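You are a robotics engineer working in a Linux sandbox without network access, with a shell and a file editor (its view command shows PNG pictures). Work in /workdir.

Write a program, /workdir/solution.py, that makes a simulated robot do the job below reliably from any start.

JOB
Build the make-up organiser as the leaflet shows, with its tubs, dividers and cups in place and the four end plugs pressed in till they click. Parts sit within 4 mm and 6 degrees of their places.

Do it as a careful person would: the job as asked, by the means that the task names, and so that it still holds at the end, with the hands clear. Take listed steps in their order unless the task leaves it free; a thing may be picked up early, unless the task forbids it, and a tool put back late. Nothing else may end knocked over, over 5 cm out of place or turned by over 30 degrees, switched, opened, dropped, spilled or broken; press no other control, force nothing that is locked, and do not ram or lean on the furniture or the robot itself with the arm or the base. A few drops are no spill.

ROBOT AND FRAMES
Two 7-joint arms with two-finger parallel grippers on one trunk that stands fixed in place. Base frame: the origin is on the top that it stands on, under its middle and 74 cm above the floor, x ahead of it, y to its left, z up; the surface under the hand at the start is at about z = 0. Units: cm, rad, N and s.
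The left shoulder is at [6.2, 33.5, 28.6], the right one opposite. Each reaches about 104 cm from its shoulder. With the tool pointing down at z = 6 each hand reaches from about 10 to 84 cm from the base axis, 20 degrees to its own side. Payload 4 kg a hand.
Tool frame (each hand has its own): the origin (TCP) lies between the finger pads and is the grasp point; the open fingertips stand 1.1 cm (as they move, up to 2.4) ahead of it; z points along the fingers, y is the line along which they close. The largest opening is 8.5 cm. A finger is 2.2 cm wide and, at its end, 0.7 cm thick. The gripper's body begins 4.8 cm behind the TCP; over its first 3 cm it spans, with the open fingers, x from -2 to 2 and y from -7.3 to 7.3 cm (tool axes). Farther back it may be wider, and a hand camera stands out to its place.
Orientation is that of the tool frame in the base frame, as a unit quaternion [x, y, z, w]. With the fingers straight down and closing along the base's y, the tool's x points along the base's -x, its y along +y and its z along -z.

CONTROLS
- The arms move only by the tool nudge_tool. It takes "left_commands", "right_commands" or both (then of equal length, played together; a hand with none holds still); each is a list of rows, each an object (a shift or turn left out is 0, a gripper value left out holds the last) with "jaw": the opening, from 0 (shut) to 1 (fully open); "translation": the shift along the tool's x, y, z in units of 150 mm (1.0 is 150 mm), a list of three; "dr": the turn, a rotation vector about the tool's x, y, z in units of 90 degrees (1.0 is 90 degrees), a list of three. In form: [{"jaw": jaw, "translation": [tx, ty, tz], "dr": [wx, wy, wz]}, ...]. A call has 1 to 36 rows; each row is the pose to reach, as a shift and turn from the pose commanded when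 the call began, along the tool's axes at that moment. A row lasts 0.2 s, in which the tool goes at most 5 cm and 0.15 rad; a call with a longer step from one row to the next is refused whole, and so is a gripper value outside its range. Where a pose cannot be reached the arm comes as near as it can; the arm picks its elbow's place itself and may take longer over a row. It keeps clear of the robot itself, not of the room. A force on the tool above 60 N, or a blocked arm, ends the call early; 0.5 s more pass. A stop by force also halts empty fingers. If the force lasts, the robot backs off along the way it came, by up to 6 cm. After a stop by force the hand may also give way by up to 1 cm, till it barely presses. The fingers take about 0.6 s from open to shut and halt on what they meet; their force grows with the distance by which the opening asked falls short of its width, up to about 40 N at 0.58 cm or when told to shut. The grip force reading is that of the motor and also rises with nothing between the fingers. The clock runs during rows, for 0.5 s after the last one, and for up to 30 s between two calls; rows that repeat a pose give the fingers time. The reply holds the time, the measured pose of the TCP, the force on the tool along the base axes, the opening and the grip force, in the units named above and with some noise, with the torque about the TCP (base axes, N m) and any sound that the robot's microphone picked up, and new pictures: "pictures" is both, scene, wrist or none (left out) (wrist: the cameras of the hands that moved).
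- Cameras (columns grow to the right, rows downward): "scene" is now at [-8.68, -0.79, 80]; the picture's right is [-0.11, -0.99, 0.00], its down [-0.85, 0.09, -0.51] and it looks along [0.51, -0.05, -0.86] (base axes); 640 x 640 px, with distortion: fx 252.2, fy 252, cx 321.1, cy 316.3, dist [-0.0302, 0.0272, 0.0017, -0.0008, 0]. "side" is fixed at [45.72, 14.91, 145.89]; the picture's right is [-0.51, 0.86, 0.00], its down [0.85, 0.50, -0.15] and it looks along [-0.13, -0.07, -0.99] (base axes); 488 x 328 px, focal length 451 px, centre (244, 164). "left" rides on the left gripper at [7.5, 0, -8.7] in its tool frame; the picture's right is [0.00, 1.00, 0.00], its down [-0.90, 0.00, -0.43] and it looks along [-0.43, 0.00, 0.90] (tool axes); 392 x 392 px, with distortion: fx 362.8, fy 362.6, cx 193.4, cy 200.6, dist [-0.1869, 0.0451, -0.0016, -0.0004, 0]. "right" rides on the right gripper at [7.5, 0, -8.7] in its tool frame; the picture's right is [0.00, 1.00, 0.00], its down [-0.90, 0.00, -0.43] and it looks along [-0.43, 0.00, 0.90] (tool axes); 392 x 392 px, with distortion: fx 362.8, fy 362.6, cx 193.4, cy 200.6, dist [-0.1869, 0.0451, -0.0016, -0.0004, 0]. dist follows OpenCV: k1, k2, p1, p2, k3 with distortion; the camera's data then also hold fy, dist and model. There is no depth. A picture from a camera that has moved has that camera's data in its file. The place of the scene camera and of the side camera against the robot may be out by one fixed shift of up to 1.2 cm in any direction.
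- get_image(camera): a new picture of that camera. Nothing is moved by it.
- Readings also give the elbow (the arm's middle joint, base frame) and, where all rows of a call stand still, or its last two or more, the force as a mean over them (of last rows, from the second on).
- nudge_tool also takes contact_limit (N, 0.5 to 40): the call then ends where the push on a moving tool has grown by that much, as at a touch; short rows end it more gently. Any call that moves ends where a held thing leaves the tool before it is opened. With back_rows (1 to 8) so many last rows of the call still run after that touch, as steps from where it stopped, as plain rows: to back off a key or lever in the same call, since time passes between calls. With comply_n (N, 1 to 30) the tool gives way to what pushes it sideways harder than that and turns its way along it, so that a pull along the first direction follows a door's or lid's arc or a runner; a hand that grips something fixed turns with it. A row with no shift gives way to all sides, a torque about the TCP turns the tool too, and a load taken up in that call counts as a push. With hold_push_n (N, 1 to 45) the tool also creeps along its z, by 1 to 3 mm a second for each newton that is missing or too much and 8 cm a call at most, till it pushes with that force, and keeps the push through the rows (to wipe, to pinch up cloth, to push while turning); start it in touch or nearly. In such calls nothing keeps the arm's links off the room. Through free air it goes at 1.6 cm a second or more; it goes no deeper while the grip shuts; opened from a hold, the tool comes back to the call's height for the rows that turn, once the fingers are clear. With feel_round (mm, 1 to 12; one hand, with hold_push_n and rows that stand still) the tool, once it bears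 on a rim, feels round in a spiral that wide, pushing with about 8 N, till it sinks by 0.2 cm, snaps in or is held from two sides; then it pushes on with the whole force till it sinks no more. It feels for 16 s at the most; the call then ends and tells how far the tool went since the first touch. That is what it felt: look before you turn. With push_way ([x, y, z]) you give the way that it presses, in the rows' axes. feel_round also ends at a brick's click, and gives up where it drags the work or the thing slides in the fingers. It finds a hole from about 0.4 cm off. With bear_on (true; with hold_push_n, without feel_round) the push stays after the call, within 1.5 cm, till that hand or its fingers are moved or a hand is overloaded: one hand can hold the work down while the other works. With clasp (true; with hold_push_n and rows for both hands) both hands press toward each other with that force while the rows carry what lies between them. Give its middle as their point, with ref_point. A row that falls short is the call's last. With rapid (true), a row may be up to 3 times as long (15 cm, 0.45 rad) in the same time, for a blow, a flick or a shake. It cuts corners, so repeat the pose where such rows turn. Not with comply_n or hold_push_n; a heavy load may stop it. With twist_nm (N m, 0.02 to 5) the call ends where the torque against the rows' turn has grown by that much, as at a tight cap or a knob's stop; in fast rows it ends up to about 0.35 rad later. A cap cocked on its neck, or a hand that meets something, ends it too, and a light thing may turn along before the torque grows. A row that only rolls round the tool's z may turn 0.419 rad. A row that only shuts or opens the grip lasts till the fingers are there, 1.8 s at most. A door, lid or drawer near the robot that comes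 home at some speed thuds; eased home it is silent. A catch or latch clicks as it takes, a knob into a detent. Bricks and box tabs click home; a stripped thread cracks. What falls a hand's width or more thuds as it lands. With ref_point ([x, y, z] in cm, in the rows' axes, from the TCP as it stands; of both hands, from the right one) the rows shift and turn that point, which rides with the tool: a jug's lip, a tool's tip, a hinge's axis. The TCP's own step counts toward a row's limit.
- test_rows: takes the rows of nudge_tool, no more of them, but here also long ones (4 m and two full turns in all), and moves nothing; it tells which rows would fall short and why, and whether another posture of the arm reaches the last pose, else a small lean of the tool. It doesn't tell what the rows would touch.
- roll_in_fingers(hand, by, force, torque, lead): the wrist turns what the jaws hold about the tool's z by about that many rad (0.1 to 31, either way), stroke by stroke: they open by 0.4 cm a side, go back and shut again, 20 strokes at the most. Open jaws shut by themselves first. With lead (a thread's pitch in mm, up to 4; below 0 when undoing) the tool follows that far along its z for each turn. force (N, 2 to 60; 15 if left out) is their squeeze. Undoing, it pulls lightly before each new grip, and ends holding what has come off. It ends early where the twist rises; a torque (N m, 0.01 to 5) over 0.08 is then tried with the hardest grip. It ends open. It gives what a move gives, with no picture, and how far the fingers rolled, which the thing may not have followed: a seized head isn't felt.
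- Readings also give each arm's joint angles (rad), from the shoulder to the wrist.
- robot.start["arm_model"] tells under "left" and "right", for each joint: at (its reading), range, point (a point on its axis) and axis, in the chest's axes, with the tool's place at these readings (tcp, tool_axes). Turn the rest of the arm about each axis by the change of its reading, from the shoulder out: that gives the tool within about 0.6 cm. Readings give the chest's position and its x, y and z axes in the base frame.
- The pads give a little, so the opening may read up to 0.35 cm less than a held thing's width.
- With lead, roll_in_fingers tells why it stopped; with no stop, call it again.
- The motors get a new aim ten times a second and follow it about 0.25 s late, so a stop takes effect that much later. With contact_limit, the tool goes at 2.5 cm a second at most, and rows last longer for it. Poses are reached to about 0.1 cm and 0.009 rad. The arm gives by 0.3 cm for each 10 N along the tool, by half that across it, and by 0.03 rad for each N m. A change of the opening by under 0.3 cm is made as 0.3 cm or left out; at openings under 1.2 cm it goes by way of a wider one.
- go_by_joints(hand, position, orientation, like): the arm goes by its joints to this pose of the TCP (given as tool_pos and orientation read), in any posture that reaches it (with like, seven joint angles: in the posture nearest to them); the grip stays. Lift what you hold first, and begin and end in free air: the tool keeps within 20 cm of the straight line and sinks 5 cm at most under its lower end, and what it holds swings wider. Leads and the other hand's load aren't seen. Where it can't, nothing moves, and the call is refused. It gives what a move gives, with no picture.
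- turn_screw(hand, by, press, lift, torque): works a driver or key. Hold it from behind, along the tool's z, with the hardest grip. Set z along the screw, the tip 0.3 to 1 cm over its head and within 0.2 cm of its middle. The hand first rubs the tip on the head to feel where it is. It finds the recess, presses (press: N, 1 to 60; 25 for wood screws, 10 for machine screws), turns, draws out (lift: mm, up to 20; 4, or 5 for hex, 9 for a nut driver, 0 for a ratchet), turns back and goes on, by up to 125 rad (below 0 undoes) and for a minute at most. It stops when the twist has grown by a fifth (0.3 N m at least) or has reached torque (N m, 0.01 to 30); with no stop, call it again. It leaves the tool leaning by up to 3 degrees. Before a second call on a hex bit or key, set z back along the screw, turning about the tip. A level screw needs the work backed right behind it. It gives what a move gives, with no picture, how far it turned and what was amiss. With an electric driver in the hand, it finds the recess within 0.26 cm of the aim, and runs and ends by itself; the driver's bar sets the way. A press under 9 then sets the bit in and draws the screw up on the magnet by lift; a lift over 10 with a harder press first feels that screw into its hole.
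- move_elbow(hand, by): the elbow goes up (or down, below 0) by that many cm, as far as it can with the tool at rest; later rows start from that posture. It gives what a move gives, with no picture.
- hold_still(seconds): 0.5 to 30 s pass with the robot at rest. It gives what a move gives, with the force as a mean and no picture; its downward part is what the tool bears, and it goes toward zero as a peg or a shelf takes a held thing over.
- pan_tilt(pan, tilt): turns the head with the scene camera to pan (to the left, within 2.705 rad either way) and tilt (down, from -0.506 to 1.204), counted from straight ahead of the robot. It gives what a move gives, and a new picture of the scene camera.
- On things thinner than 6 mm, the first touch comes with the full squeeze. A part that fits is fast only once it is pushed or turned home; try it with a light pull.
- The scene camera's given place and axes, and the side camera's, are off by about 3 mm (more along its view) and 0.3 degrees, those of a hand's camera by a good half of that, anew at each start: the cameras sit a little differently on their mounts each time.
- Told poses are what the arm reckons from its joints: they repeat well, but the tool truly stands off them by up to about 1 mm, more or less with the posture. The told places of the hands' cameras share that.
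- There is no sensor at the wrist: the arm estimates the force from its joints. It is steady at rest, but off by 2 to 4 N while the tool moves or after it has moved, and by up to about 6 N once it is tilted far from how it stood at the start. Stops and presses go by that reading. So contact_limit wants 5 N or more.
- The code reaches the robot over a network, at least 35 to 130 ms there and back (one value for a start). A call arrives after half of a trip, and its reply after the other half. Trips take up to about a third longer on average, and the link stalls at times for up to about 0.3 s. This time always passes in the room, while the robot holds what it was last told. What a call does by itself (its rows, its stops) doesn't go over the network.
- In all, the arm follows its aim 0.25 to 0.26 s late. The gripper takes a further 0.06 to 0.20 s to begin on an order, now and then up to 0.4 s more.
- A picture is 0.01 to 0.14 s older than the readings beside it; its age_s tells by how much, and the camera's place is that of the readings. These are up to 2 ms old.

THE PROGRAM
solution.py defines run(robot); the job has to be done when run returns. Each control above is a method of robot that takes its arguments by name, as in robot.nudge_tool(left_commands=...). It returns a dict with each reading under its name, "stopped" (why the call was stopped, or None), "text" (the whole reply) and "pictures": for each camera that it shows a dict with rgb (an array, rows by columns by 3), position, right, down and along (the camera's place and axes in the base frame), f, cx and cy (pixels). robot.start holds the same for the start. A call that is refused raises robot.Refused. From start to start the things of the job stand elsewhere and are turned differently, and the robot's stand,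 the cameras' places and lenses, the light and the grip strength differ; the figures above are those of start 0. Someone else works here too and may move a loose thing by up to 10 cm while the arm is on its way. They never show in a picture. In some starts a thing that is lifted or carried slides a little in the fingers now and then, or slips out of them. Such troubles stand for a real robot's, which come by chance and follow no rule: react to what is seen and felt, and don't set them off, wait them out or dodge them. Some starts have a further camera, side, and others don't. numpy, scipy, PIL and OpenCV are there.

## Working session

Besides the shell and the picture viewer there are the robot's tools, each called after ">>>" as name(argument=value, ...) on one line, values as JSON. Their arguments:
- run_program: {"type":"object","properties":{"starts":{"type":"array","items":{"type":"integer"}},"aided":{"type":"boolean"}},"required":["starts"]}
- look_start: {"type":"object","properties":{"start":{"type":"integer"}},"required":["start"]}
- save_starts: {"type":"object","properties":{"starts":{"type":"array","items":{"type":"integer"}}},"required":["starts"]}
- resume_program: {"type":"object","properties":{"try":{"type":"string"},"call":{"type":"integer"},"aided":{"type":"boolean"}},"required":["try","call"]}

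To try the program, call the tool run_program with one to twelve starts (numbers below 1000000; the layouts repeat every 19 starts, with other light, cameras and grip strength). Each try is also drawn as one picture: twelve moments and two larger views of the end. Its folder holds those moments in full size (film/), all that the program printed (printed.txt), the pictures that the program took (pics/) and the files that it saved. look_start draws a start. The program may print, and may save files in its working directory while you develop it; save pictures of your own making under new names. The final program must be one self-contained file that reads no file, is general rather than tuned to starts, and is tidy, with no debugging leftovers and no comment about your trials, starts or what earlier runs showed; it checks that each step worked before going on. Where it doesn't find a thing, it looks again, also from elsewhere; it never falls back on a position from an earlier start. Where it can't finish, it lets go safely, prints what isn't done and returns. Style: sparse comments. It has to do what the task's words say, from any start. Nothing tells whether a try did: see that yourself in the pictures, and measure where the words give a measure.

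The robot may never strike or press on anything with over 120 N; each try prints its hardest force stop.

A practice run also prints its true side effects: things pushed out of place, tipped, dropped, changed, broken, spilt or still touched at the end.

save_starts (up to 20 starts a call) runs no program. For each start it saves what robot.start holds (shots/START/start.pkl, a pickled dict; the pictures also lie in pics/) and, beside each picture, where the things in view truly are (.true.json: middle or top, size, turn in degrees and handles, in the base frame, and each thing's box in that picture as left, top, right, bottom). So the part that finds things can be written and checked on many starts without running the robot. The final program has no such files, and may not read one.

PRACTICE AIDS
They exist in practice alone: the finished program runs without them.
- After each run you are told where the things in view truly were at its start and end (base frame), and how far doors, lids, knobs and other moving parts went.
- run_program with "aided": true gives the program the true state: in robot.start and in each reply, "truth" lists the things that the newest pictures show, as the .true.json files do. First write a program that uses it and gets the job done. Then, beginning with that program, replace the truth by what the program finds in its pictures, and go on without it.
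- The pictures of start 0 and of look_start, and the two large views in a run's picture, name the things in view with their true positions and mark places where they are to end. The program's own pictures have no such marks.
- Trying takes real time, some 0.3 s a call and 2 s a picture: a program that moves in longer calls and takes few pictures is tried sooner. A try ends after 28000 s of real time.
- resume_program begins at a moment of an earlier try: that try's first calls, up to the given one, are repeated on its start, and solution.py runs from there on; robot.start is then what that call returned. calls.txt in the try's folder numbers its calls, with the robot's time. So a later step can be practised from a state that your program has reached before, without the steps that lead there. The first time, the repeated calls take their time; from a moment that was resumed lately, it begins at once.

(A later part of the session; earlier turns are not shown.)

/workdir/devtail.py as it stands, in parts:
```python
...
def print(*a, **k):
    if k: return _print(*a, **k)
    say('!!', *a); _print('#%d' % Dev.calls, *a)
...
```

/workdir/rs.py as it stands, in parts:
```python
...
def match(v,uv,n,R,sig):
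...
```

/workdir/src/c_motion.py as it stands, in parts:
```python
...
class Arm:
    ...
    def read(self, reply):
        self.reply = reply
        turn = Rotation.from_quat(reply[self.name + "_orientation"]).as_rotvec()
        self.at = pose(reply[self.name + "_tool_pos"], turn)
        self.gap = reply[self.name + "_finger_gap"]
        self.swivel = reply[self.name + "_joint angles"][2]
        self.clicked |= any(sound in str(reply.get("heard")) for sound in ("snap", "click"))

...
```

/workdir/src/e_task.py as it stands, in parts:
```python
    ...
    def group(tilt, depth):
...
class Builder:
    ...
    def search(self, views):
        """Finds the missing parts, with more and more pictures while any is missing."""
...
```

>>> run_program(starts=[59,60,61,69,72,74,75,62,63,64,65,66])

```text
start 59: the program ran to its end; ended at 1357 s after 441 calls; force stops 0; side effects: none; picture: runs/035_start59/film.png
truly, at the start (base frame, cm): rack base middle [29.7, 9.1, 1.3], turned 32.0 degrees; grooved shelf middle [42.3, 55.1, 2.0], turned 171.0 degrees; ringed shelf middle [44.0, -29.3, 2.0], turned 41.0 degrees; rack post middle [20.0, 42.6, 4.8], turned -90.0 degrees; rack post middle [20.0, 47.4, 4.8], turned -90.0 degrees; rack post middle [25.6, 42.6, 4.8], turned -90.0 degrees; rack post middle [25.6, 47.4, 4.8], turned -90.0 degrees; little tub middle [22.8, 54.0, 2.5], turned -90.0 degrees; brush cup middle [41.7, 30.2, 3.5], turned 120.0 degrees; shelf divider middle [22.7, 36.8, 2.6], turned -90.0 degrees; rack post middle [18.9, -21.0, 4.8], turned -91.0 degrees; rack post middle [18.8, -25.8, 4.8], turned -91.0 degrees; rack post middle [24.5, -21.1, 4.8], turned -91.0 degrees; rack post middle [24.4, -25.9, 4.8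], turned -91.0 degrees; little tub middle [21.5, -32.5, 2.5], turned -91.0 degrees; brush cup middle [40.7, -12.0, 3.5], turned 77.0 degrees
truly, at the end (base frame, cm): rack base middle [29.7, 9.0, 1.3], turned 32.0 degrees; grooved shelf middle [29.8, 9.1, 9.6], turned 32.0 degrees; ringed shelf middle [29.8, 9.1, 18.5], turned 32.0 degrees; rack post middle [18.7, 8.3, 13.9], turned 179.0 degrees; rack post middle [40.9, 9.8, 13.9], turned -89.0 degrees; rack post middle [24.3, -0.6, 5.1], turned 150.0 degrees; rack post middle [35.2, 18.8, 13.9], turned -177.0 degrees; little tub middle [33.3, 11.2, 2.8], turned -148.0 degrees; brush cup middle [41.7, 30.3, 3.5], turned 120.0 degrees; shelf divider middle [26.9, 7.2, 11.8], turned -148.0 degrees; rack post middle [18.6, 8.3, 5.1], turned -168.0 degrees; rack post middle [24.3, -0.6, 13.9], turned -166.0 degrees; rack post middle [35.2, 18.8, 5.1], turned 175.0 degrees; rack post middle [40.9, 9.8, 5.1], turned 175.0 degrees; little tub middle [26.2, 7.0, 2.8], turned -148.0 degrees; brush cup middle [40.7, -12.0, 3.5], turned 77.0 degrees
Trouble: the part slipped out of the fingers.
Trouble: the part slipped out of the fingers.
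Trouble: no plug can be taken up.
Trouble: no plug can be taken up.
Trouble: no plug can be taken up.
Trouble: no plug can be taken up.
Not done: 2 x cup, 1 x plug

start 60: the program ran to its end; ended at 1091 s after 384 calls; force stops 0; side effects: none; picture: runs/035_start60/film.png
truly, at the start (base frame, cm): rack base middle [34.4, 4.9, 1.3], turned 4.0 degrees; grooved shelf middle [40.7, 36.5, 2.2], turned -90.0 degrees; ringed shelf middle [45.9, -33.7, 2.0], turned -3.0 degrees; rack post middle [23.2, 32.3, 4.8], turned -90.0 degrees; rack post middle [23.2, 37.1, 4.8], turned -90.0 degrees; rack post middle [28.8, 32.3, 4.8], turned -90.0 degrees; rack post middle [28.8, 37.1, 4.8], turned -90.0 degrees; little tub middle [26.0, 43.7, 2.5], turned -90.0 degrees; brush cup middle [44.3, 19.5, 3.5], turned 77.0 degrees; shelf divider middle [26.0, 26.5, 2.6], turned -90.0 degrees; rack post middle [21.7, -29.0, 4.8], turned -90.0 degrees; rack post middle [21.7, -33.8, 4.8], turned -90.0 degrees; rack post middle [27.3, -28.9, 4.8], turned -90.0 degrees; rack post middle [27.3, -33.7, 4.8], turned -90.0 degrees; little tub middle [24.5, -40.4, 2.5], turned -90.0 degrees; brush cup middle [41.9, -16.9, 3.5], turned -90.0 degrees
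truly, at the end (base frame, cm): rack base middle [34.4, 4.8, 1.3], turned 4.0 degrees; grooved shelf middle [34.4, 4.8, 9.6], turned -176.0 degrees; ringed shelf middle [34.5, 4.8, 18.5], turned 4.0 degrees; rack post middle [44.6, 0.2, 13.9], turned 114.0 degrees; rack post middle [43.8, 10.8, 13.9], turned 65.0 degrees; rack post middle [24.3, 9.4, 5.1], turned -122.0 degrees; rack post middle [25.0, -1.2, 5.1], turned -169.0 degrees; little tub middle [38.6, 5.0, 2.8], turned -176.0 degrees; brush cup middle [38.7, 5.0, 21.6], turned -77.0 degrees; shelf divider middle [37.9, 5.0, 11.8], turned -176.0 degrees; rack post middle [24.3, 9.4, 13.9], turned 172.0 degrees; rack post middle [25.1, -1.2, 13.9], turned -134.0 degrees; rack post middle [43.8, 10.8, 5.1], turned -11.0 degrees; rack post middle [44.6, 0.2, 5.1], turned 9.0 degrees; little tub middle [30.3, 4.5, 2.8], turned -176.0 degrees; brush cup middle [30.3, 4.5, 21.6], turned -39.0 degrees
The organiser is built.

start 61: the program ran to its end; ended at 1014 s after 352 calls; force stops 0; side effects: none; picture: runs/035_start61/film.png
truly, at the start (base frame, cm): rack base middle [34.2, -2.4, 1.3], turned 177.0 degrees; grooved shelf middle [39.0, 34.4, 2.2], turned -90.0 degrees; ringed shelf middle [44.2, -37.3, 2.0], turned 14.0 degrees; rack post middle [21.5, 30.3, 4.8], turned -90.0 degrees; rack post middle [21.5, 35.1, 4.8], turned -90.0 degrees; rack post middle [27.1, 30.3, 4.8], turned -90.0 degrees; rack post middle [27.1, 35.1, 4.8], turned -90.0 degrees; little tub middle [24.4, 41.7, 2.5], turned -90.0 degrees; brush cup middle [41.7, 18.2, 3.5], turned -90.0 degrees; shelf divider middle [24.3, 24.5, 2.6], turned -90.0 degrees; rack post middle [21.6, -31.9, 4.8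], turned -88.0 degrees; rack post middle [21.8, -36.7, 4.8], turned -88.0 degrees; rack post middle [27.2, -31.7, 4.8], turned -88.0 degrees; rack post middle [27.4, -36.5, 4.8], turned -88.0 degrees; little tub middle [24.8, -43.2, 2.5], turned -88.0 degrees; brush cup middle [40.7, -18.3, 3.5], turned -167.0 degrees
truly, at the end (base frame, cm): rack base middle [34.4, -2.3, 1.3], turned 176.0 degrees; grooved shelf middle [34.4, -2.3, 9.6], turned 176.0 degrees; ringed shelf middle [34.4, -2.3, 18.5], turned 176.0 degrees; rack post middle [44.5, 2.3, 13.9], turned -9.0 degrees; rack post middle [43.9, -8.3, 13.9], turned -60.0 degrees; rack post middle [24.3, -7.0, 5.1], turned -87.0 degrees; rack post middle [24.9, 3.6, 5.1], turned -157.0 degrees; little tub middle [38.4, -2.7, 2.8], turned 176.0 degrees; brush cup middle [38.7, -2.7, 21.6], turned 20.0 degrees; shelf divider middle [31.0, -2.1, 11.8], turned 176.0 degrees; rack post middle [25.0, 3.6, 13.9], turned -144.0 degrees; rack post middle [24.3, -7.0, 13.9], turned -62.0 degrees; rack post middle [43.8, -8.3, 5.1], turned -71.0 degrees; rack post middle [44.5, 2.3, 5.1], turned 28.0 degrees; little tub middle [30.3, -2.0, 2.8], turned -4.0 degrees; brush cup middle [30.3, -2.1, 21.6], turned -23.0 degrees
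The organiser is built.

start 69: the program ran to its end; ended at 1408 s after 481 calls; force stops 0; side effects: none; picture: runs/035_start69/film.png
truly, at the start (base frame, cm): rack base middle [30.2, 4.8, 1.3], turned -177.0 degrees; grooved shelf middle [44.6, 47.1, 2.0], turned 167.0 degrees; ringed shelf middle [42.5, -34.5, 2.0], turned 59.0 degrees; rack post middle [21.7, 35.0, 4.8], turned -89.0 degrees; rack post middle [21.6, 39.8, 4.8], turned -89.0 degrees; rack post middle [27.3, 35.1, 4.8], turned -89.0 degrees; rack post middle [27.2, 39.9, 4.8], turned -89.0 degrees; little tub middle [24.3, 46.5, 2.5], turned -89.0 degrees; brush cup middle [39.2, 25.8, 3.5], turned 90.0 degrees; shelf divider middle [24.6, 29.3, 2.6], turned -89.0 degrees; rack post middle [20.4, -25.0, 4.8], turned -93.0 degrees; rack post middle [20.1, -29.8, 4.8], turned -93.0 degrees; rack post middle [26.0, -25.3, 4.8], turned -93.0 degrees; rack post middle [25.7, -30.1, 4.8], turned -93.0 degrees; little tub middle [22.5, -36.5, 2.5], turned -93.0 degrees; brush cup middle [39.1, -15.1, 3.5], turned 16.0 degrees
truly, at the end (base frame, cm): rack base middle [30.3, 4.8, 1.3], turned -178.0 degrees; grooved shelf middle [30.3, 4.8, 9.6], turned 2.0 degrees; ringed shelf middle [30.3, 4.8, 18.5], turned 3.0 degrees; rack post middle [40.3, -0.1, 13.9], turned 123.0 degrees; rack post middle [39.9, 10.5, 13.9], turned 58.0 degrees; rack post middle [20.3, 9.7, 5.1], turned -101.0 degrees; rack post middle [20.7, -0.9, 5.1], turned -149.0 degrees; little tub middle [34.4, 4.9, 2.8], turned -178.0 degrees; brush cup middle [34.5, 4.9, 21.6], turned -52.0 degrees; shelf divider middle [33.7, 4.8, 11.8], turned -178.0 degrees; rack post middle [20.3, 9.6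, 13.9], turned 160.0 degrees; rack post middle [20.8, -1.0, 13.9], turned -136.0 degrees; rack post middle [39.9, 10.5, 5.1], turned 166.0 degrees; rack post middle [40.3, -0.1, 5.1], turned -25.0 degrees; little tub middle [26.2, 4.7, 2.8], turned 2.0 degrees; brush cup middle [26.2, 4.6, 21.6], turned 42.0 degrees
Trouble: the tub isn't where it was.
Trouble: the part slipped out of the fingers.
Trouble: the part slipped out of the fingers.
The organiser is built.

start 72: the program ran to its end; ended at 2648 s after 804 calls; force stops 0; side effects: mr plug0 on the floor; picture: runs/035_start72/film.png
truly, at the start (base frame, cm): rack base middle [32.7, 6.4, 1.3], turned -90.0 degrees; grooved shelf middle [40.7, 46.5, 2.2], turned -90.0 degrees; ringed shelf middle [43.3, -30.2, 2.0], turned -73.0 degrees; rack post middle [23.2, 42.3, 4.8], turned -90.0 degrees; rack post middle [23.2, 47.1, 4.8], turned -90.0 degrees; rack post middle [28.8, 42.3, 4.8], turned -90.0 degrees; rack post middle [28.8, 47.1, 4.8], turned -90.0 degrees; little tub middle [26.0, 53.7, 2.5], turned -90.0 degrees; brush cup middle [44.4, 23.6, 3.0], turned -67.0 degrees; shelf divider middle [26.0, 36.5, 2.6], turned -90.0 degrees; rack post middle [21.8, -22.6, 4.8], turned -93.0 degrees; rack post middle [21.6, -27.4, 4.8], turned -93.0 degrees; rack post middle [27.4, -22.8, 4.8], turned -93.0 degrees; rack post middle [27.2, -27.6, 4.8], turned -93.0 degrees; little tub middle [24.0, -34.1, 2.5], turned -93.0 degrees; brush cup middle [42.6, -11.6, 3.5], turned -93.0 degrees
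truly, at the end (base frame, cm): rack base middle [32.9, 6.4, 1.3], turned -91.0 degrees; grooved shelf middle [32.9, 6.4, 9.6], turned -91.0 degrees; ringed shelf middle [32.9, 6.4, 18.5], turned -91.0 degrees; rack post middle [38.1, -3.5, 5.1], turned 118.0 degrees; rack post middle [38.4, 16.2, 13.9], turned 131.0 degrees; rack post middle [38.3, 16.1, 5.1], turned 138.0 degrees; rack post middle [27.5, -3.3, 5.1], turned 175.0 degrees; little tub middle [33.0, 10.5, 2.8], turned -90.0 degrees; brush cup middle [44.4, 23.6, 3.0], turned -67.0 degrees; shelf divider middle [33.1, 9.8, 11.8], turned -91.0 degrees; rack post middle [27.5, -3.3, 13.9], turned 179.0 degrees; rack post middle [38.1, -3.4, 13.9], turned -129.0 degrees; rack post middle [27.7, 16.3, 5.1], turned -164.0 degrees; rack post middle [27.8, 16.3, 13.9], turned -155.0 degrees; little tub middle [32.9, 2.3, 2.8], turned -91.0 degrees; brush cup middle [42.6, -11.6, 3.5], turned -93.0 degrees
Trouble: the part slipped out of the fingers.
Trouble: the part slipped out of the fingers.
Trouble: no plug is to be found.
Trouble: no plug is to be found.
Trouble: no plug is to be found.
Trouble: no plug is to be found.
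Trouble: no plug is to be found.
Trouble: no plug is to be found.
Not done: 2 x cup, 1 x plug

start 74: the program ran to its end; ended at 1082 s after 371 calls; force stops 0; side effects: none; picture: runs/035_start74/film.png
truly, at the start (base frame, cm): rack base middle [35.3, 8.2, 1.3], turned 12.0 degrees; grooved shelf middle [42.8, 54.6, 2.0], turned 179.0 degrees; ringed shelf middle [48.2, -23.9, 2.0], turned 17.0 degrees; rack post middle [22.2, 40.0, 4.8], turned -87.0 degrees; rack post middle [21.9, 44.8, 4.8], turned -87.0 degrees; rack post middle [27.8, 40.3, 4.8], turned -87.0 degrees; rack post middle [27.5, 45.1, 4.8], turned -87.0 degrees; little tub middle [24.4, 51.5, 2.5], turned -87.0 degrees; brush cup middle [43.1, 29.1, 3.5], turned -87.0 degrees; shelf divider middle [25.3, 34.3, 2.6], turned -87.0 degrees; rack post middle [21.4, -21.5, 4.8], turned -89.0 degrees; rack post middle [21.5, -26.3, 4.8], turned -89.0 degrees; rack post middle [27.0, -21.4, 4.8], turned -89.0 degrees; rack post middle [27.1, -26.2, 4.8], turned -89.0 degrees; little tub middle [24.5, -32.9, 2.5], turned -89.0 degrees; brush cup middle [41.4, -9.1, 3.5], turned -89.0 degrees
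truly, at the end (base frame, cm): rack base middle [35.3, 8.1, 1.3], turned 12.0 degrees; grooved shelf middle [35.3, 8.1, 9.6], turned 12.0 degrees; ringed shelf middle [35.4, 8.1, 18.5], turned 12.0 degrees; rack post middle [24.7, 11.3, 13.9], turned -119.0 degrees; rack post middle [26.8, 0.9, 5.1], turned 137.0 degrees; little tub middle [39.4, 8.8, 2.8], turned -168.0 degrees; brush cup middle [39.5, 8.9, 21.6], turned -60.0 degrees; shelf divider middle [32.0, 7.5, 11.8], turned -168.0 degrees; rack post middle [46.0, 4.9, 5.1], turned -63.0 degrees; rack post middle [26.9, 0.9, 13.9], turned -175.0 degrees; rack post middle [43.9, 15.3, 5.1], turned -17.0 degrees; rack post middle [24.6, 11.3, 5.1], turned -135.0 degrees; little tub middle [31.2, 7.2, 2.8], turned -168.0 degrees; brush cup middle [31.3, 7.3, 21.6], turned -47.0 degrees; shelf divider middle [38.6, 8.8, 11.8], turned -168.0 degrees; end plug middle [26.9, 0.9, 20.2], turned -173.0 degrees
The organiser is built.

start 75: the program ran to its end; ended at 1119 s after 371 calls; force stops 0; side effects: none; picture: runs/035_start75/film.png
truly, at the start (base frame, cm): rack base middle [31.9, 6.3, 1.3], turned 153.0 degrees; grooved shelf middle [40.7, 41.5, 2.2], turned -90.0 degrees; ringed shelf middle [47.3, -33.4, 2.0], turned 61.0 degrees; rack post middle [23.2, 37.3, 4.8], turned -90.0 degrees; rack post middle [23.2, 42.1, 4.8], turned -90.0 degrees; rack post middle [28.8, 37.3, 4.8], turned -90.0 degrees; rack post middle [28.8, 42.1, 4.8], turned -90.0 degrees; little tub middle [26.0, 48.7, 2.5], turned -90.0 degrees; brush cup middle [43.5, 25.3, 3.5], turned -90.0 degrees; shelf divider middle [26.0, 31.5, 2.6], turned -90.0 degrees; rack post middle [20.5, -26.8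, 4.8], turned -91.0 degrees; rack post middle [20.4, -31.6, 4.8], turned -91.0 degrees; rack post middle [26.1, -26.9, 4.8], turned -91.0 degrees; rack post middle [26.0, -31.7, 4.8], turned -91.0 degrees; little tub middle [25.3, -38.7, 2.5], turned -89.0 degrees; brush cup middle [41.1, -15.2, 3.5], turned -91.0 degrees
truly, at the end (base frame, cm): rack base middle [32.0, 6.4, 1.3], turned 153.0 degrees; grooved shelf middle [32.0, 6.4, 9.6], turned 153.0 degrees; ringed shelf middle [32.0, 6.4, 18.5], turned 153.0 degrees; rack post middle [25.6, 15.5, 13.9], turned 150.0 degrees; rack post middle [20.9, 6.0, 13.9], turned 168.0 degrees; rack post middle [25.6, 15.5, 5.1], turned -77.0 degrees; rack post middle [38.4, -2.8, 5.1], turned -118.0 degrees; little tub middle [35.7, 4.4, 2.8], turned 153.0 degrees; brush cup middle [28.3, 8.3, 21.6], turned -177.0 degrees; shelf divider middle [35.0, 5.0, 11.8], turned 153.0 degrees; rack post middle [38.4, -2.7, 13.9], turned 152.0 degrees; rack post middle [43.2, 6.7, 13.9], turned 171.0 degrees; rack post middle [20.9, 6.0, 5.1], turned -159.0 degrees; rack post middle [43.1, 6.7, 5.1], turned 30.0 degrees; little tub middle [28.4, 8.3, 2.8], turned -27.0 degrees; brush cup middle [35.8, 4.5, 21.6], turned 175.0 degrees
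The organiser is built.

start 62: the program ran to its end; ended at 1230 s after 415 calls; force stops 0; side effects: none; picture: runs/035_start62/film.png
truly, at the start (base frame, cm): rack base middle [36.4, 3.9, 1.3], turned 14.0 degrees; grooved shelf middle [49.4, 46.3, 2.0], turned 20.0 degrees; ringed shelf middle [44.8, -37.5, 2.0], turned 100.0 degrees; rack post middle [27.9, 36.1, 4.8], turned -89.0 degrees; rack post middle [27.8, 40.9, 4.8], turned -89.0 degrees; rack post middle [33.5, 36.1, 4.8], turned -89.0 degrees; rack post middle [33.4, 40.9, 4.8], turned -89.0 degrees; little tub middle [30.5, 47.5, 2.5], turned -89.0 degrees; brush cup middle [45.8, 24.5, 3.5], turned -10.0 degrees; shelf divider middle [30.7, 30.3, 2.6], turned -89.0 degrees; rack post middle [27.2, -27.4, 4.8], turned -93.0 degrees; rack post middle [26.9, -32.2, 4.8], turned -93.0 degrees; rack post middle [32.8, -27.7, 4.8], turned -93.0 degrees; rack post middle [32.5, -32.5, 4.8], turned -93.0 degrees; little tub middle [29.4, -39.0, 2.5], turned -93.0 degrees; brush cup middle [48.1, -16.5, 3.5], turned -93.0 degrees
truly, at the end (base frame, cm): rack base middle [36.8, 4.0, 1.3], turned 13.0 degrees; grooved shelf middle [36.8, 4.0, 9.6], turned 13.0 degrees; ringed shelf middle [36.9, 4.0, 18.5], turned -167.0 degrees; rack post middle [28.5, -3.4, 5.1], turned -105.0 degrees; rack post middle [47.6, 1.1, 13.9], turned 61.0 degrees; rack post middle [26.0, 6.9, 5.1], turned 142.0 degrees; little tub middle [40.8, 4.8, 2.8], turned -167.0 degrees; brush cup middle [41.0, 5.0, 21.6], turned -30.0 degrees; shelf divider middle [40.1, 4.8, 11.8], turned -167.0 degrees; rack post middle [26.1, 6.9, 13.9], turned 165.0 degrees; rack post middle [28.5, -3.4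, 13.9], turned -140.0 degrees; rack post middle [45.1, 11.4, 5.1], turned 147.0 degrees; rack post middle [45.2, 11.4, 13.9], turned 71.0 degrees; little tub middle [32.8, 3.0, 2.8], turned 13.0 degrees; brush cup middle [32.8, 3.0, 21.6], turned -149.0 degrees; shelf divider middle [33.4, 3.3, 11.8], turned 13.0 degrees
The organiser is built.

start 63: the program ran to its end; ended at 1099 s after 382 calls; force stops 0; side effects: none; picture: runs/035_start63/film.png
truly, at the start (base frame, cm): rack base middle [33.6, 5.8, 1.3], turned -89.0 degrees; grooved shelf middle [40.9, 44.1, 2.0], turned 118.0 degrees; ringed shelf middle [35.0, -35.7, 2.0], turned -93.0 degrees; rack post middle [17.4, 37.1, 4.8], turned -92.0 degrees; rack post middle [17.6, 41.9, 4.8], turned -92.0 degrees; rack post middle [23.0, 36.9, 4.8], turned -92.0 degrees; rack post middle [23.2, 41.7, 4.8], turned -92.0 degrees; little tub middle [20.7, 48.4, 2.5], turned -92.0 degrees; brush cup middle [37.2, 24.3, 3.5], turned -92.0 degrees; shelf divider middle [20.0, 31.2, 2.6], turned -92.0 degrees; rack post middle [18.2, -26.3, 4.8], turned -90.0 degrees; rack post middle [18.2, -31.1, 4.8], turned -90.0 degrees; rack post middle [23.8, -26.3, 4.8], turned -90.0 degrees; rack post middle [23.8, -31.1, 4.8], turned -90.0 degrees; little tub middle [21.0, -37.7, 2.5], turned -90.0 degrees; brush cup middle [38.5, -14.3, 3.5], turned -90.0 degrees
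truly, at the end (base frame, cm): rack base middle [33.5, 5.6, 1.3], turned -88.0 degrees; grooved shelf middle [33.6, 5.6, 9.6], turned 92.0 degrees; ringed shelf middle [33.6, 5.6, 18.5], turned -88.0 degrees; rack post middle [28.6, -4.3, 13.9], turned -100.0 degrees; rack post middle [38.6, 15.6, 13.9], turned 80.0 degrees; rack post middle [28.0, 15.3, 13.9], turned -76.0 degrees; rack post middle [38.6, 15.6, 5.1], turned 112.0 degrees; little tub middle [33.5, 9.7, 2.8], turned 92.0 degrees; brush cup middle [33.5, 9.7, 21.6], turned 34.0 degrees; shelf divider middle [33.5, 9.0, 11.8], turned -88.0 degrees; rack post middle [39.1, -4.0, 5.1], turned -44.0 degrees; rack post middle [39.2, -4.0, 13.9], turned -179.0 degrees; rack post middle [28.0, 15.3, 5.1], turned -174.0 degrees; rack post middle [28.5, -4.3, 5.1], turned -143.0 degrees; little tub middle [33.7, 1.6, 2.8], turned -89.0 degrees; brush cup middle [33.7, 1.4, 21.6], turned -124.0 degrees
The organiser is built.

start 64: the program ran to its end; ended at 1683 s after 541 calls; force stops 0; side effects: none; picture: runs/035_start64/film.png
truly, at the start (base frame, cm): rack base middle [33.2, 9.4, 1.3], turned -98.0 degrees; grooved shelf middle [45.7, 46.5, 2.2], turned -90.0 degrees; ringed shelf middle [47.9, -31.1, 2.0], turned 127.0 degrees; rack post middle [28.2, 42.3, 4.8], turned -90.0 degrees; rack post middle [28.2, 47.1, 4.8], turned -90.0 degrees; rack post middle [33.8, 42.3, 4.8], turned -90.0 degrees; rack post middle [33.8, 47.1, 4.8], turned -90.0 degrees; little tub middle [31.0, 53.7, 2.5], turned -90.0 degrees; brush cup middle [48.5, 30.3, 3.5], turned -90.0 degrees; shelf divider middle [31.0, 36.5, 2.6], turned -90.0 degrees; rack post middle [26.3, -21.3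, 4.8], turned -97.0 degrees; rack post middle [25.7, -26.1, 4.8], turned -97.0 degrees; rack post middle [31.8, -22.0, 4.8], turned -97.0 degrees; rack post middle [31.2, -26.8, 4.8], turned -97.0 degrees; little tub middle [27.6, -33.0, 2.5], turned -97.0 degrees; brush cup middle [44.3, -10.7, 3.5], turned -36.0 degrees
truly, at the end (base frame, cm): rack base middle [33.5, 9.3, 1.3], turned -98.0 degrees; grooved shelf middle [33.5, 9.4, 9.6], turned -98.0 degrees; ringed shelf middle [33.5, 9.4, 18.5], turned 82.0 degrees; rack post middle [37.3, -1.1, 5.1], turned 61.0 degrees; rack post middle [40.1, 18.3, 13.9], turned -38.0 degrees; rack post middle [40.1, 18.3, 5.1], turned 106.0 degrees; rack post middle [26.8, 0.4, 5.1], turned -44.0 degrees; little tub middle [34.1, 13.5, 2.8], turned -98.0 degrees; brush cup middle [34.1, 13.5, 21.6], turned 83.0 degrees; shelf divider middle [34.1, 12.7, 11.8], turned -98.0 degrees; rack post middle [26.9, 0.4, 13.9], turned -153.0 degrees; rack post middle [37.4, -1.1, 13.9], turned -152.0 degrees; rack post middle [29.7, 19.8, 13.9], turned 160.0 degrees; little tub middle [33.0, 5.3, 2.8], turned -98.0 degrees; brush cup middle [32.9, 5.3, 21.6], turned -60.0 degrees; shelf divider middle [33.0, 6.0, 11.8], turned -98.0 degrees
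Trouble: the cup isn't where it was.
Trouble: the part slipped out of the fingers.
Trouble: the fingers met something at the cup.
Trouble: the right arm was held up: stopped in row 5 (right hand): the arm was blocked (upper arm on something outside); the commanded pose is now the measured one.
The organiser is built.

start 65: the program ran to its end; ended at 1091 s after 365 calls; force stops 0; side effects: none; picture: runs/035_start65/film.png
truly, at the start (base frame, cm): rack base middle [24.3, -2.8, 1.3], turned 145.0 degrees; grooved shelf middle [43.5, 33.9, 2.0], turned -17.0 degrees; ringed shelf middle [40.0, -49.4, 2.0], turned -127.0 degrees; rack post middle [18.2, 27.3, 4.8], turned -90.0 degrees; rack post middle [18.2, 32.1, 4.8], turned -90.0 degrees; rack post middle [23.8, 27.3, 4.8], turned -90.0 degrees; rack post middle [23.8, 32.1, 4.8], turned -90.0 degrees; little tub middle [21.0, 38.7, 2.5], turned -90.0 degrees; brush cup middle [38.5, 15.3, 3.5], turned -90.0 degrees; shelf divider middle [21.0, 21.5, 2.6], turned -90.0 degrees; rack post middle [18.2, -36.3, 4.8], turned -90.0 degrees; rack post middle [18.2, -41.1, 4.8], turned -90.0 degrees; rack post middle [23.8, -36.3, 4.8], turned -90.0 degrees; rack post middle [23.8, -41.1, 4.8], turned -90.0 degrees; little tub middle [21.0, -47.7, 2.5], turned -90.0 degrees; brush cup middle [34.1, -26.6, 3.5], turned 28.0 degrees
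truly, at the end (base frame, cm): rack base middle [24.4, -2.8, 1.3], turned 145.0 degrees; grooved shelf middle [24.4, -2.8, 9.6], turned -35.0 degrees; ringed shelf middle [24.5, -2.8, 18.5], turned -35.0 degrees; rack post middle [29.4, -12.8, 5.1], turned -15.0 degrees; rack post middle [35.5, -4.2, 13.9], turned -44.0 degrees; rack post middle [13.3, -1.5, 5.1], turned -61.0 degrees; rack post middle [19.5, 7.1, 5.1], turned -140.0 degrees; little tub middle [27.8, -5.4, 2.8], turned 145.0 degrees; brush cup middle [27.9, -5.3, 21.6], turned -18.0 degrees; shelf divider middle [27.3, -4.8, 11.8], turned -35.0 degrees; rack post middle [29.4, -12.8, 13.9], turned 27.0 degrees; rack post middle [19.5, 7.1, 13.9], turned -87.0 degrees; rack post middle [13.4, -1.5, 13.9], turned -85.0 degrees; rack post middle [35.5, -4.2, 5.1], turned -93.0 degrees; little tub middle [21.1, -0.4, 2.8], turned -35.0 degrees; brush cup middle [21.1, -0.4, 21.6], turned -59.0 degrees
The organiser is built.

start 66: the program ran to its end; ended at 1256 s after 421 calls; force stops 0; side effects: none; picture: runs/035_start66/film.png
truly, at the start (base frame, cm): rack base middle [35.6, 5.6, 1.3], turned 158.0 degrees; grooved shelf middle [46.8, 37.7, 2.0], turned -177.0 degrees; ringed shelf middle [46.1, -30.0, 2.0], turned -34.0 degrees; rack post middle [23.2, 37.3, 4.8], turned -90.0 degrees; rack post middle [23.2, 42.1, 4.8], turned -90.0 degrees; rack post middle [28.8, 37.3, 4.8], turned -90.0 degrees; rack post middle [28.8, 42.1, 4.8], turned -90.0 degrees; little tub middle [26.0, 48.7, 2.5], turned -90.0 degrees; brush cup middle [43.5, 25.3, 3.5], turned -90.0 degrees; shelf divider middle [26.0, 31.5, 2.6], turned -90.0 degrees; rack post middle [23.2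, -26.3, 4.8], turned -90.0 degrees; rack post middle [23.2, -31.1, 4.8], turned -90.0 degrees; rack post middle [28.8, -26.3, 4.8], turned -90.0 degrees; rack post middle [28.8, -31.1, 4.8], turned -90.0 degrees; little tub middle [26.0, -37.7, 2.5], turned -90.0 degrees; brush cup middle [43.5, -14.3, 3.5], turned -90.0 degrees
truly, at the end (base frame, cm): rack base middle [35.6, 5.5, 1.3], turned 157.0 degrees; grooved shelf middle [35.7, 5.5, 9.6], turned 157.0 degrees; ringed shelf middle [35.7, 5.5, 18.5], turned -23.0 degrees; rack post middle [42.7, -3.2, 13.9], turned -50.0 degrees; rack post middle [28.7, 14.2, 13.9], turned -161.0 degrees; rack post middle [46.7, 6.5, 5.1], turned -159.0 degrees; rack post middle [24.6, 4.4, 13.9], turned -154.0 degrees; little tub middle [39.4, 3.8, 2.8], turned 157.0 degrees; brush cup middle [39.6, 3.9, 21.6], turned -128.0 degrees; shelf divider middle [38.9, 4.2, 11.8], turned 157.0 degrees; rack post middle [42.6, -3.2, 5.1], turned 145.0 degrees; rack post middle [46.8, 6.5, 13.9], turned 26.0 degrees; rack post middle [24.6, 4.4, 5.1], turned -165.0 degrees; rack post middle [28.7, 14.2, 5.1], turned -153.0 degrees; little tub middle [31.9, 7.1, 2.8], turned -23.0 degrees; brush cup middle [31.9, 7.1, 21.6], turned -48.0 degrees
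Trouble: the part slipped out of the fingers.
The organiser is built.
```

```bash
cd /workdir && ls runs/035_start59 && ls runs/035_start59/pics | wc -l && head -c 1500 runs/035_start59/calls.txt; echo; for s in 59 72 69 64 66; do echo == $s; grep -n -i "left the\|blocked\|thud" runs/035_start$s/calls.txt | cut -c1-260; done
```

```text
calls.txt
film
film.png
pics
printed.txt
solution.py
362
1 1.2 s nudge_tool
2 2.8 s nudge_tool
3 11.6 s go_by_joints
4 13.5 s nudge_tool
5 21.3 s go_by_joints
6 23.1 s nudge_tool
7 27.2 s nudge_tool
8 29.6 s nudge_tool
9 32.4 s nudge_tool
10 35.2 s nudge_tool
11 37.9 s nudge_tool
12 40.4 s nudge_tool
13 43.0 s nudge_tool
14 47.1 s nudge_tool
15 49.2 s nudge_tool
16 53.4 s nudge_tool
17 55.9 s nudge_tool
18 58.6 s nudge_tool
19 61.4 s nudge_tool
20 64.1 s nudge_tool
21 66.6 s nudge_tool
22 69.3 s nudge_tool
23 103.3 s nudge_tool
24 105.3 s nudge_tool
25 109.2 s nudge_tool
26 113.1 s nudge_tool
27 116.6 s nudge_tool
28 119.8 s nudge_tool
29 129.6 s nudge_tool
30 133.5 s nudge_tool
31 136.4 s nudge_tool
32 140.4 s nudge_tool
33 143.9 s nudge_tool
34 147.1 s nudge_tool
35 156.7 s nudge_tool
36 160.5 s nudge_tool
37 163.4 s nudge_tool
38 166.4 s nudge_tool
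39 170.5 s nudge_tool
40 173.9 s nudge_tool
41 175.7 s nudge_tool
42 179.2 s nudge_tool
43 181.5 s nudge_tool
44 193.2 s nudge_tool
45 197.3 s nudge_tool
46 200.7 s nudge_tool
47 202.5 s nudge_tool
48 206.4 s nudge_tool
49 209.2 s nudge_tool
50 213.3 s nudge_tool
51 223.4 s nudge_tool
52 225.4 s nudge_tool
53 228.2 s go_by_joints
54 232.1 s nudge_tool
55 235.7 s nudge_tool
56 239.6 s nudge_tool
57 243.1 s nudge_tool
58 249.6 s nudge_tool
59 252.0 s nudge_tool
60 255.9 s nudge_tool
61 259.4 s nudge_tool
62 262.6 s nudge_tool
63 267.9 s nudge_tool
64 271.0 s nudge_tool
65 272.9 s nudge_tool
66 276.8 s nudge_tool
67 280.7 s nudge_tool
68 287.5 s nudge_tool
69 291.4 s nudge_tool
70 295.0 
== 59
== 72
== 69
== 64
== 66
```

View /workdir/runs/035_start59/film.png

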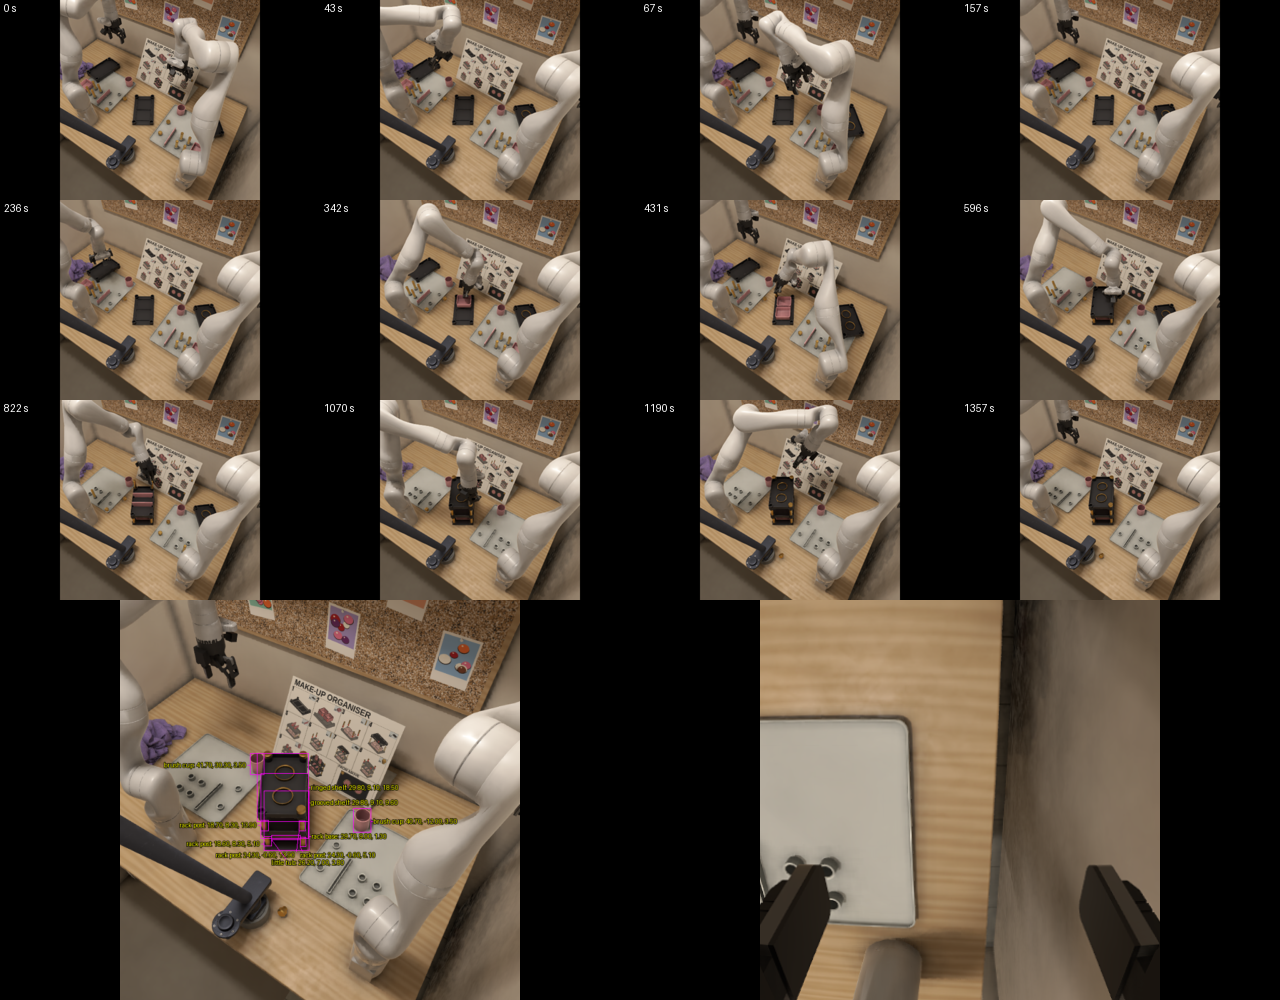

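View /workdir/runs/035_start72/film.png

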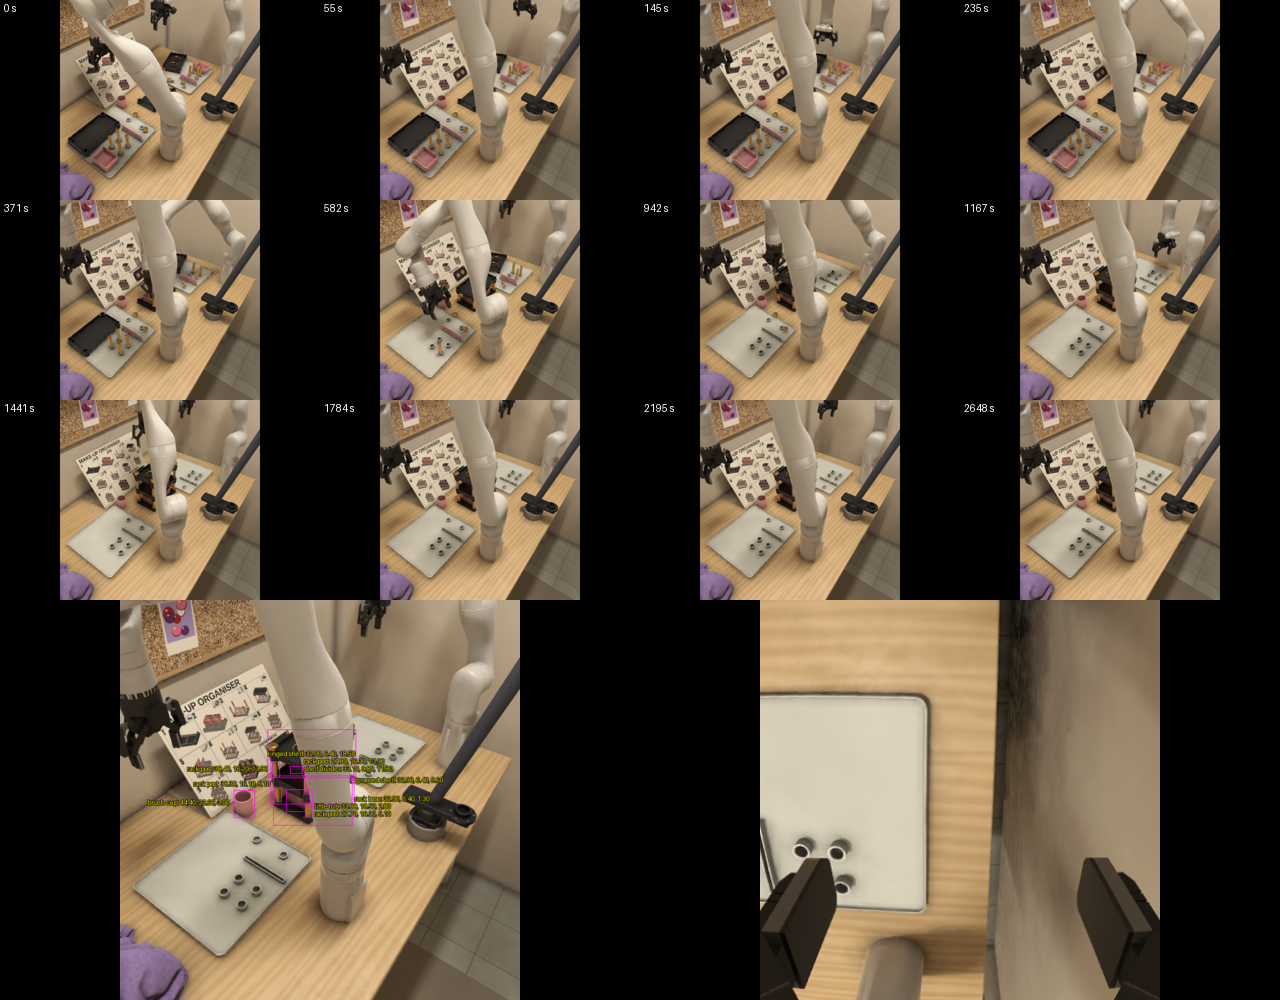

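```bash
cd /workdir && ls runs/035_start59/pics | tail -130 | tr '\n' ' '; echo; ls runs/035_start72/pics | grep png | tr '\n' ' '; echo; cat runs/035_start72/printed.txt; grep -l "left the" runs/*/log.txt | wc -l; grep -h "left the" runs/03[14]*/log.txt | cut -c1-330
```

```text
340_right.json 340_right.png 345_right.json 345_right.png 352_right.json 352_right.png 359_right.json 359_right.png 360_right.json 360_right.png 364_right.json 364_right.png 370_right.json 370_right.png 379_left.json 379_left.png 380_left.json 380_left.png 384_left.json 384_left.png 390_left.json 390_left.png 397_left.json 397_left.png 398_left.json 398_left.png 402_left.json 402_left.png 405_left.json 405_left.png 406_left.json 406_left.png 407_left.json 407_left.png 408_left.json 408_left.png 409_left.json 409_left.png 410_left.json 410_left.png 415_right.json 415_right.png 417_right.json 417_right.png 418_right.json 418_right.png 419_right.json 419_right.png 420_right.json 420_right.png 421_right.json 421_right.png 423_right.json 423_right.png 424_right.json 424_right.png 426_right.json 426_right.png 430_left.json 430_left.png 431_left.json 431_left.png 432_left.json 432_left.png 433_left.json 433_left.png 435_left.json 435_left.png 437_left.json 437_left.png 442_right.json 442_right.png 443_right.json 443_right.png 444_right.json 444_right.png 445_right.json 445_right.png 446_right.json 446_right.png 448_right.json 448_right.png 453_left.json 453_left.png 454_left.json 454_left.png 455_left.json 455_left.png 456_left.json 456_left.png 457_left.json 457_left.png 459_left.json 459_left.png 463_right.json 463_right.png 464_right.json 464_right.png 465_right.json 465_right.png 466_right.json 466_right.png 467_right.json 467_right.png 469_right.json 469_right.png 474_left.json 474_left.png 475_left.json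 475_left.png 476_left.json 476_left.png 477_left.json 477_left.png 478_left.json 478_left.png 479_left.json 479_left.png 485_right.json 485_right.png 486_right.json 486_right.png 487_right.json 487_right.png 488_right.json 488_right.png 489_right.json 489_right.png 491_right.json 491_right.png 
000_left.png 000_right.png 000_scene.png 000_side.png 011_left.png 012_left.png 014_left.png 015_left.png 017_left.png 018_left.png 024_right.png 026_right.png 027_right.png 029_right.png 030_right.png 032_right.png 036_right.png 041_right.png 046_right.png 054_left.png 057_left.png 061_left.png 062_left.png 069_left.png 072_left.png 077_right.png 080_right.png 087_right.png 094_left.png 095_left.png 097_left.png 101_left.png 107_left.png 110_right.png 111_right.png 112_right.png 117_right.png 123_right.png 124_right.png 125_right.png 129_right.png 135_right.png 137_left.png 139_left.png 144_left.png 149_left.png 156_left.png 158_left.png 159_left.png 165_left.png 169_left.png 174_left.png 177_left.png 178_left.png 184_left.png 190_left.png 193_left.png 194_left.png 195_left.png 200_left.png 205_left.png 207_left.png 209_left.png 213_left.png 218_left.png 222_right.png 223_right.png 227_right.png 232_right.png 233_right.png 235_right.png 239_right.png 245_right.png 248_left.png 249_left.png 254_left.png 259_left.png 263_right.png 264_right.png 269_right.png 274_right.png 275_right.png 276_right.png 281_right.png 287_right.png 289_right.png 290_right.png 291_right.png 296_right.png 299_left.png 300_left.png 301_left.png 302_left.png 303_left.png 304_left.png 308_right.png 309_right.png 311_right.png 312_right.png 313_right.png 314_right.png 315_right.png 316_right.png 317_right.png 321_right.png 328_right.png 330_right.png 331_right.png 336_right.png 342_right.png 352_left.png 353_left.png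 359_left.png 364_left.png 372_left.png 373_left.png 377_left.png 380_left.png 381_left.png 382_left.png 383_left.png 384_left.png 385_left.png 390_right.png 392_right.png 393_right.png 394_right.png 395_right.png 396_right.png 402_left.png 408_left.png 411_left.png 414_left.png 416_left.png 417_left.png 419_right.png 421_right.png 423_right.png 425_right.png 428_right.png 430_right.png 435_left.png 441_left.png 445_left.png 446_left.png 447_left.png 448_left.png 450_left.png 451_left.png 453_left.png 454_left.png 456_right.png 457_right.png 458_right.png 460_right.png 461_right.png 463_right.png 464_right.png 467_right.png 468_right.png 472_right.png 478_right.png 486_left.png 487_left.png 488_left.png 489_left.png 490_left.png 491_left.png 497_right.png 498_right.png 499_right.png 500_right.png 501_right.png 502_right.png 508_left.png 513_left.png 516_left.png 520_left.png 522_left.png 523_left.png 525_right.png 527_right.png 529_right.png 533_left.png 540_left.png 545_left.png 550_right.png 553_right.png 555_right.png 557_left.png 558_left.png 559_left.png 560_left.png 562_left.png 564_left.png 566_left.png 567_left.png 569_right.png 570_right.png 571_right.png 573_right.png 574_right.png 576_right.png 577_right.png 580_left.png 581_left.png 582_left.png 583_left.png 584_left.png 585_left.png 589_right.png 590_right.png 592_right.png 593_right.png 594_right.png 595_right.png 601_left.png 606_left.png 608_left.png 611_left.png 612_left.png 613_left.png 617_right.png 620_right.png 622_right.png 623_right.png 625_right.png 626_right.png 628_left.png 629_left.png 630_left.png 631_left.png 633_left.png 634_left.png 636_left.png 637_left.png 639_right.png 640_right.png 641_right.png 643_right.png 644_right.png 647_right.png 648_right.png 651_left.png 652_left.png 653_left.png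 654_left.png 655_left.png 656_left.png 661_right.png 662_right.png 663_right.png 664_right.png 665_right.png 666_right.png 672_left.png 678_left.png 681_left.png 684_left.png 685_left.png 686_left.png 688_right.png 690_right.png 692_right.png 694_right.png 698_right.png 700_right.png 702_left.png 703_left.png 704_left.png 705_left.png 708_left.png 709_left.png 711_left.png 712_left.png 714_right.png 715_right.png 716_right.png 718_right.png 719_right.png 721_right.png 722_right.png 725_left.png 726_left.png 727_left.png 728_left.png 729_left.png 730_left.png 735_right.png 736_right.png 737_right.png 738_right.png 739_right.png 740_right.png 746_left.png 751_left.png 754_left.png 757_left.png 758_left.png 759_left.png 761_right.png 763_right.png 764_right.png 766_right.png 769_right.png 771_right.png 774_left.png 775_left.png 776_left.png 777_left.png 779_left.png 780_left.png 782_left.png 783_left.png 785_right.png 786_right.png 787_right.png 789_right.png 790_right.png 792_right.png 793_right.png 796_left.png 797_left.png 798_left.png 799_left.png 800_left.png 801_left.png 806_right.png 807_right.png 808_right.png 809_right.png 810_right.png 811_right.png 818_left.png 824_left.png 826_left.png 829_left.png 832_left.png 834_left.png 835_left.png 839_left.png 841_left.png 844_left.png 848_left.png 850_left.png 852_left.png 853_left.png 854_left.png 855_left.png 857_left.png 858_left.png 860_left.png 861_left.png 863_right.png 864_right.png 865_right.png 867_right.png 868_right.png 870_right.png 871_right.png 
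Trouble: the part slipped out of the fingers.
Trouble: the part slipped out of the fingers.
Trouble: no plug is to be found.
Trouble: no plug is to be found.
Trouble: no plug is to be found.
Trouble: no plug is to be found.
Trouble: no plug is to be found.
Trouble: no plug is to be found.
Not done: 2 x cup, 1 x plug
21
  #265 832/1022s nudge r n18  at [ 47.9  -37.52   7.64] F [-1. -1. -1.] gap 0.00 q3 0.1 {'stopped': 'stopped in row 5 (right hand): the held thing left the tool; the commanded pose is now the measured one'}
  #310 984/1240s nudge r n30  at [33.5   3.81 25.56] F [-1. -2.  1.] gap 0.00 q3 -0.3 {'stopped': 'stopped in row 17 (right hand): the held thing left the tool; the commanded pose is now the measured one'}
  #375 1238/1519s nudge l n15  at [32.47 -8.29 25.37] F [ 1.  1. -1.] gap 0.00 q3 -0.5 {'stopped': 'stopped in row 11 (left hand): the held thing left the tool; the commanded pose is now the measured one', 'heard': 'thud'}
  #143 492/743s nudge l n4  at [43.44 61.37  6.86] F [-0.  0. -1.] gap 0.00 q3 0.1 {'stopped': 'stopped in row 4 (left hand): the held thing left the tool; the commanded pose is now the measured one'}
  #378 1162/1585s nudge r n27  at [43.75 -9.31 19.69] F [-1. -0. -0.] gap 0.48 q3 -0.2 {'stopped': 'stopped in row 5 (right hand): the held thing left the tool; the commanded pose is now the measured one'}
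  #69 280/487s nudge r n36  at [24.11 -2.31  9.39] F [1. 1. 2.] gap 0.00 q3 -0.3 {'stopped': 'stopped in row 34 (right hand): the held thing left the tool; the commanded pose is now the measured one'}
  #330 1020/1307s nudge r n16  at [46.42 16.56 26.5 ] F [-1. -1.  2.] gap 0.00 q3 -0.4 {'stopped': 'stopped in row 10 (right hand): the held thing left the tool; the commanded pose is now the measured one'}
```

```bash
cd /workdir && python - <<'EOF'
import glob,re
for f in sorted(glob.glob('runs/0[23][0-9]_start*/log.txt')):
    kind=None; out=[]
    L=open(f).read().split('\n')
    if any('CHAOS' in l for l in L): continue
    for i,l in enumerate(L):
        m=re.match(r'== (.*) after call',l)
        if m: kind=m.group(1)
        m=re.match(r'\s+grip \[(.*?)\] \[(.*?)\]',l)
        if m:
            sc=list(map(float,m.group(1).split())); d=list(map(float,m.group(2).split()))
            if d[2]<-0.22 and max(sc)>0.36: out.append('%s slid %.2f'%(kind,-d[2]))
        if 'left the' in l: out.append('%s OUT z%s'%(kind,re.search(r'at \[(.*?)\]',l).group(1).split()[2]))
    if out: print(f.split('/')[1],out)
EOF
```

```text
022_start27 ['grooved shelf slid 0.25']
031_start30 ['tub slid 0.71', 'divider slid 1.07']
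031_start31 ['divider slid 1.43', 'ringed shelf OUT z7.64']
031_start34 ['plug OUT z25.56', 'plug OUT z25.37']
031_start38 ['tub slid 0.26', 'ringed shelf slid 0.43']
031_start40 ['grooved shelf OUT z6.86']
032_start38 ['None slid 0.25', 'None slid 0.37', 'None slid 0.23', 'None slid 0.32', 'None slid 0.47', 'None slid 1.43']
034_start45 ['ringed shelf slid 0.54', 'plug slid 0.38', 'cup OUT z19.69']
034_start46 ['tub OUT z9.39']
034_start47 ['ringed shelf slid 0.64']
034_start51 ['plug OUT z26.5']
034_start52 ['grooved shelf slid 0.31']
```

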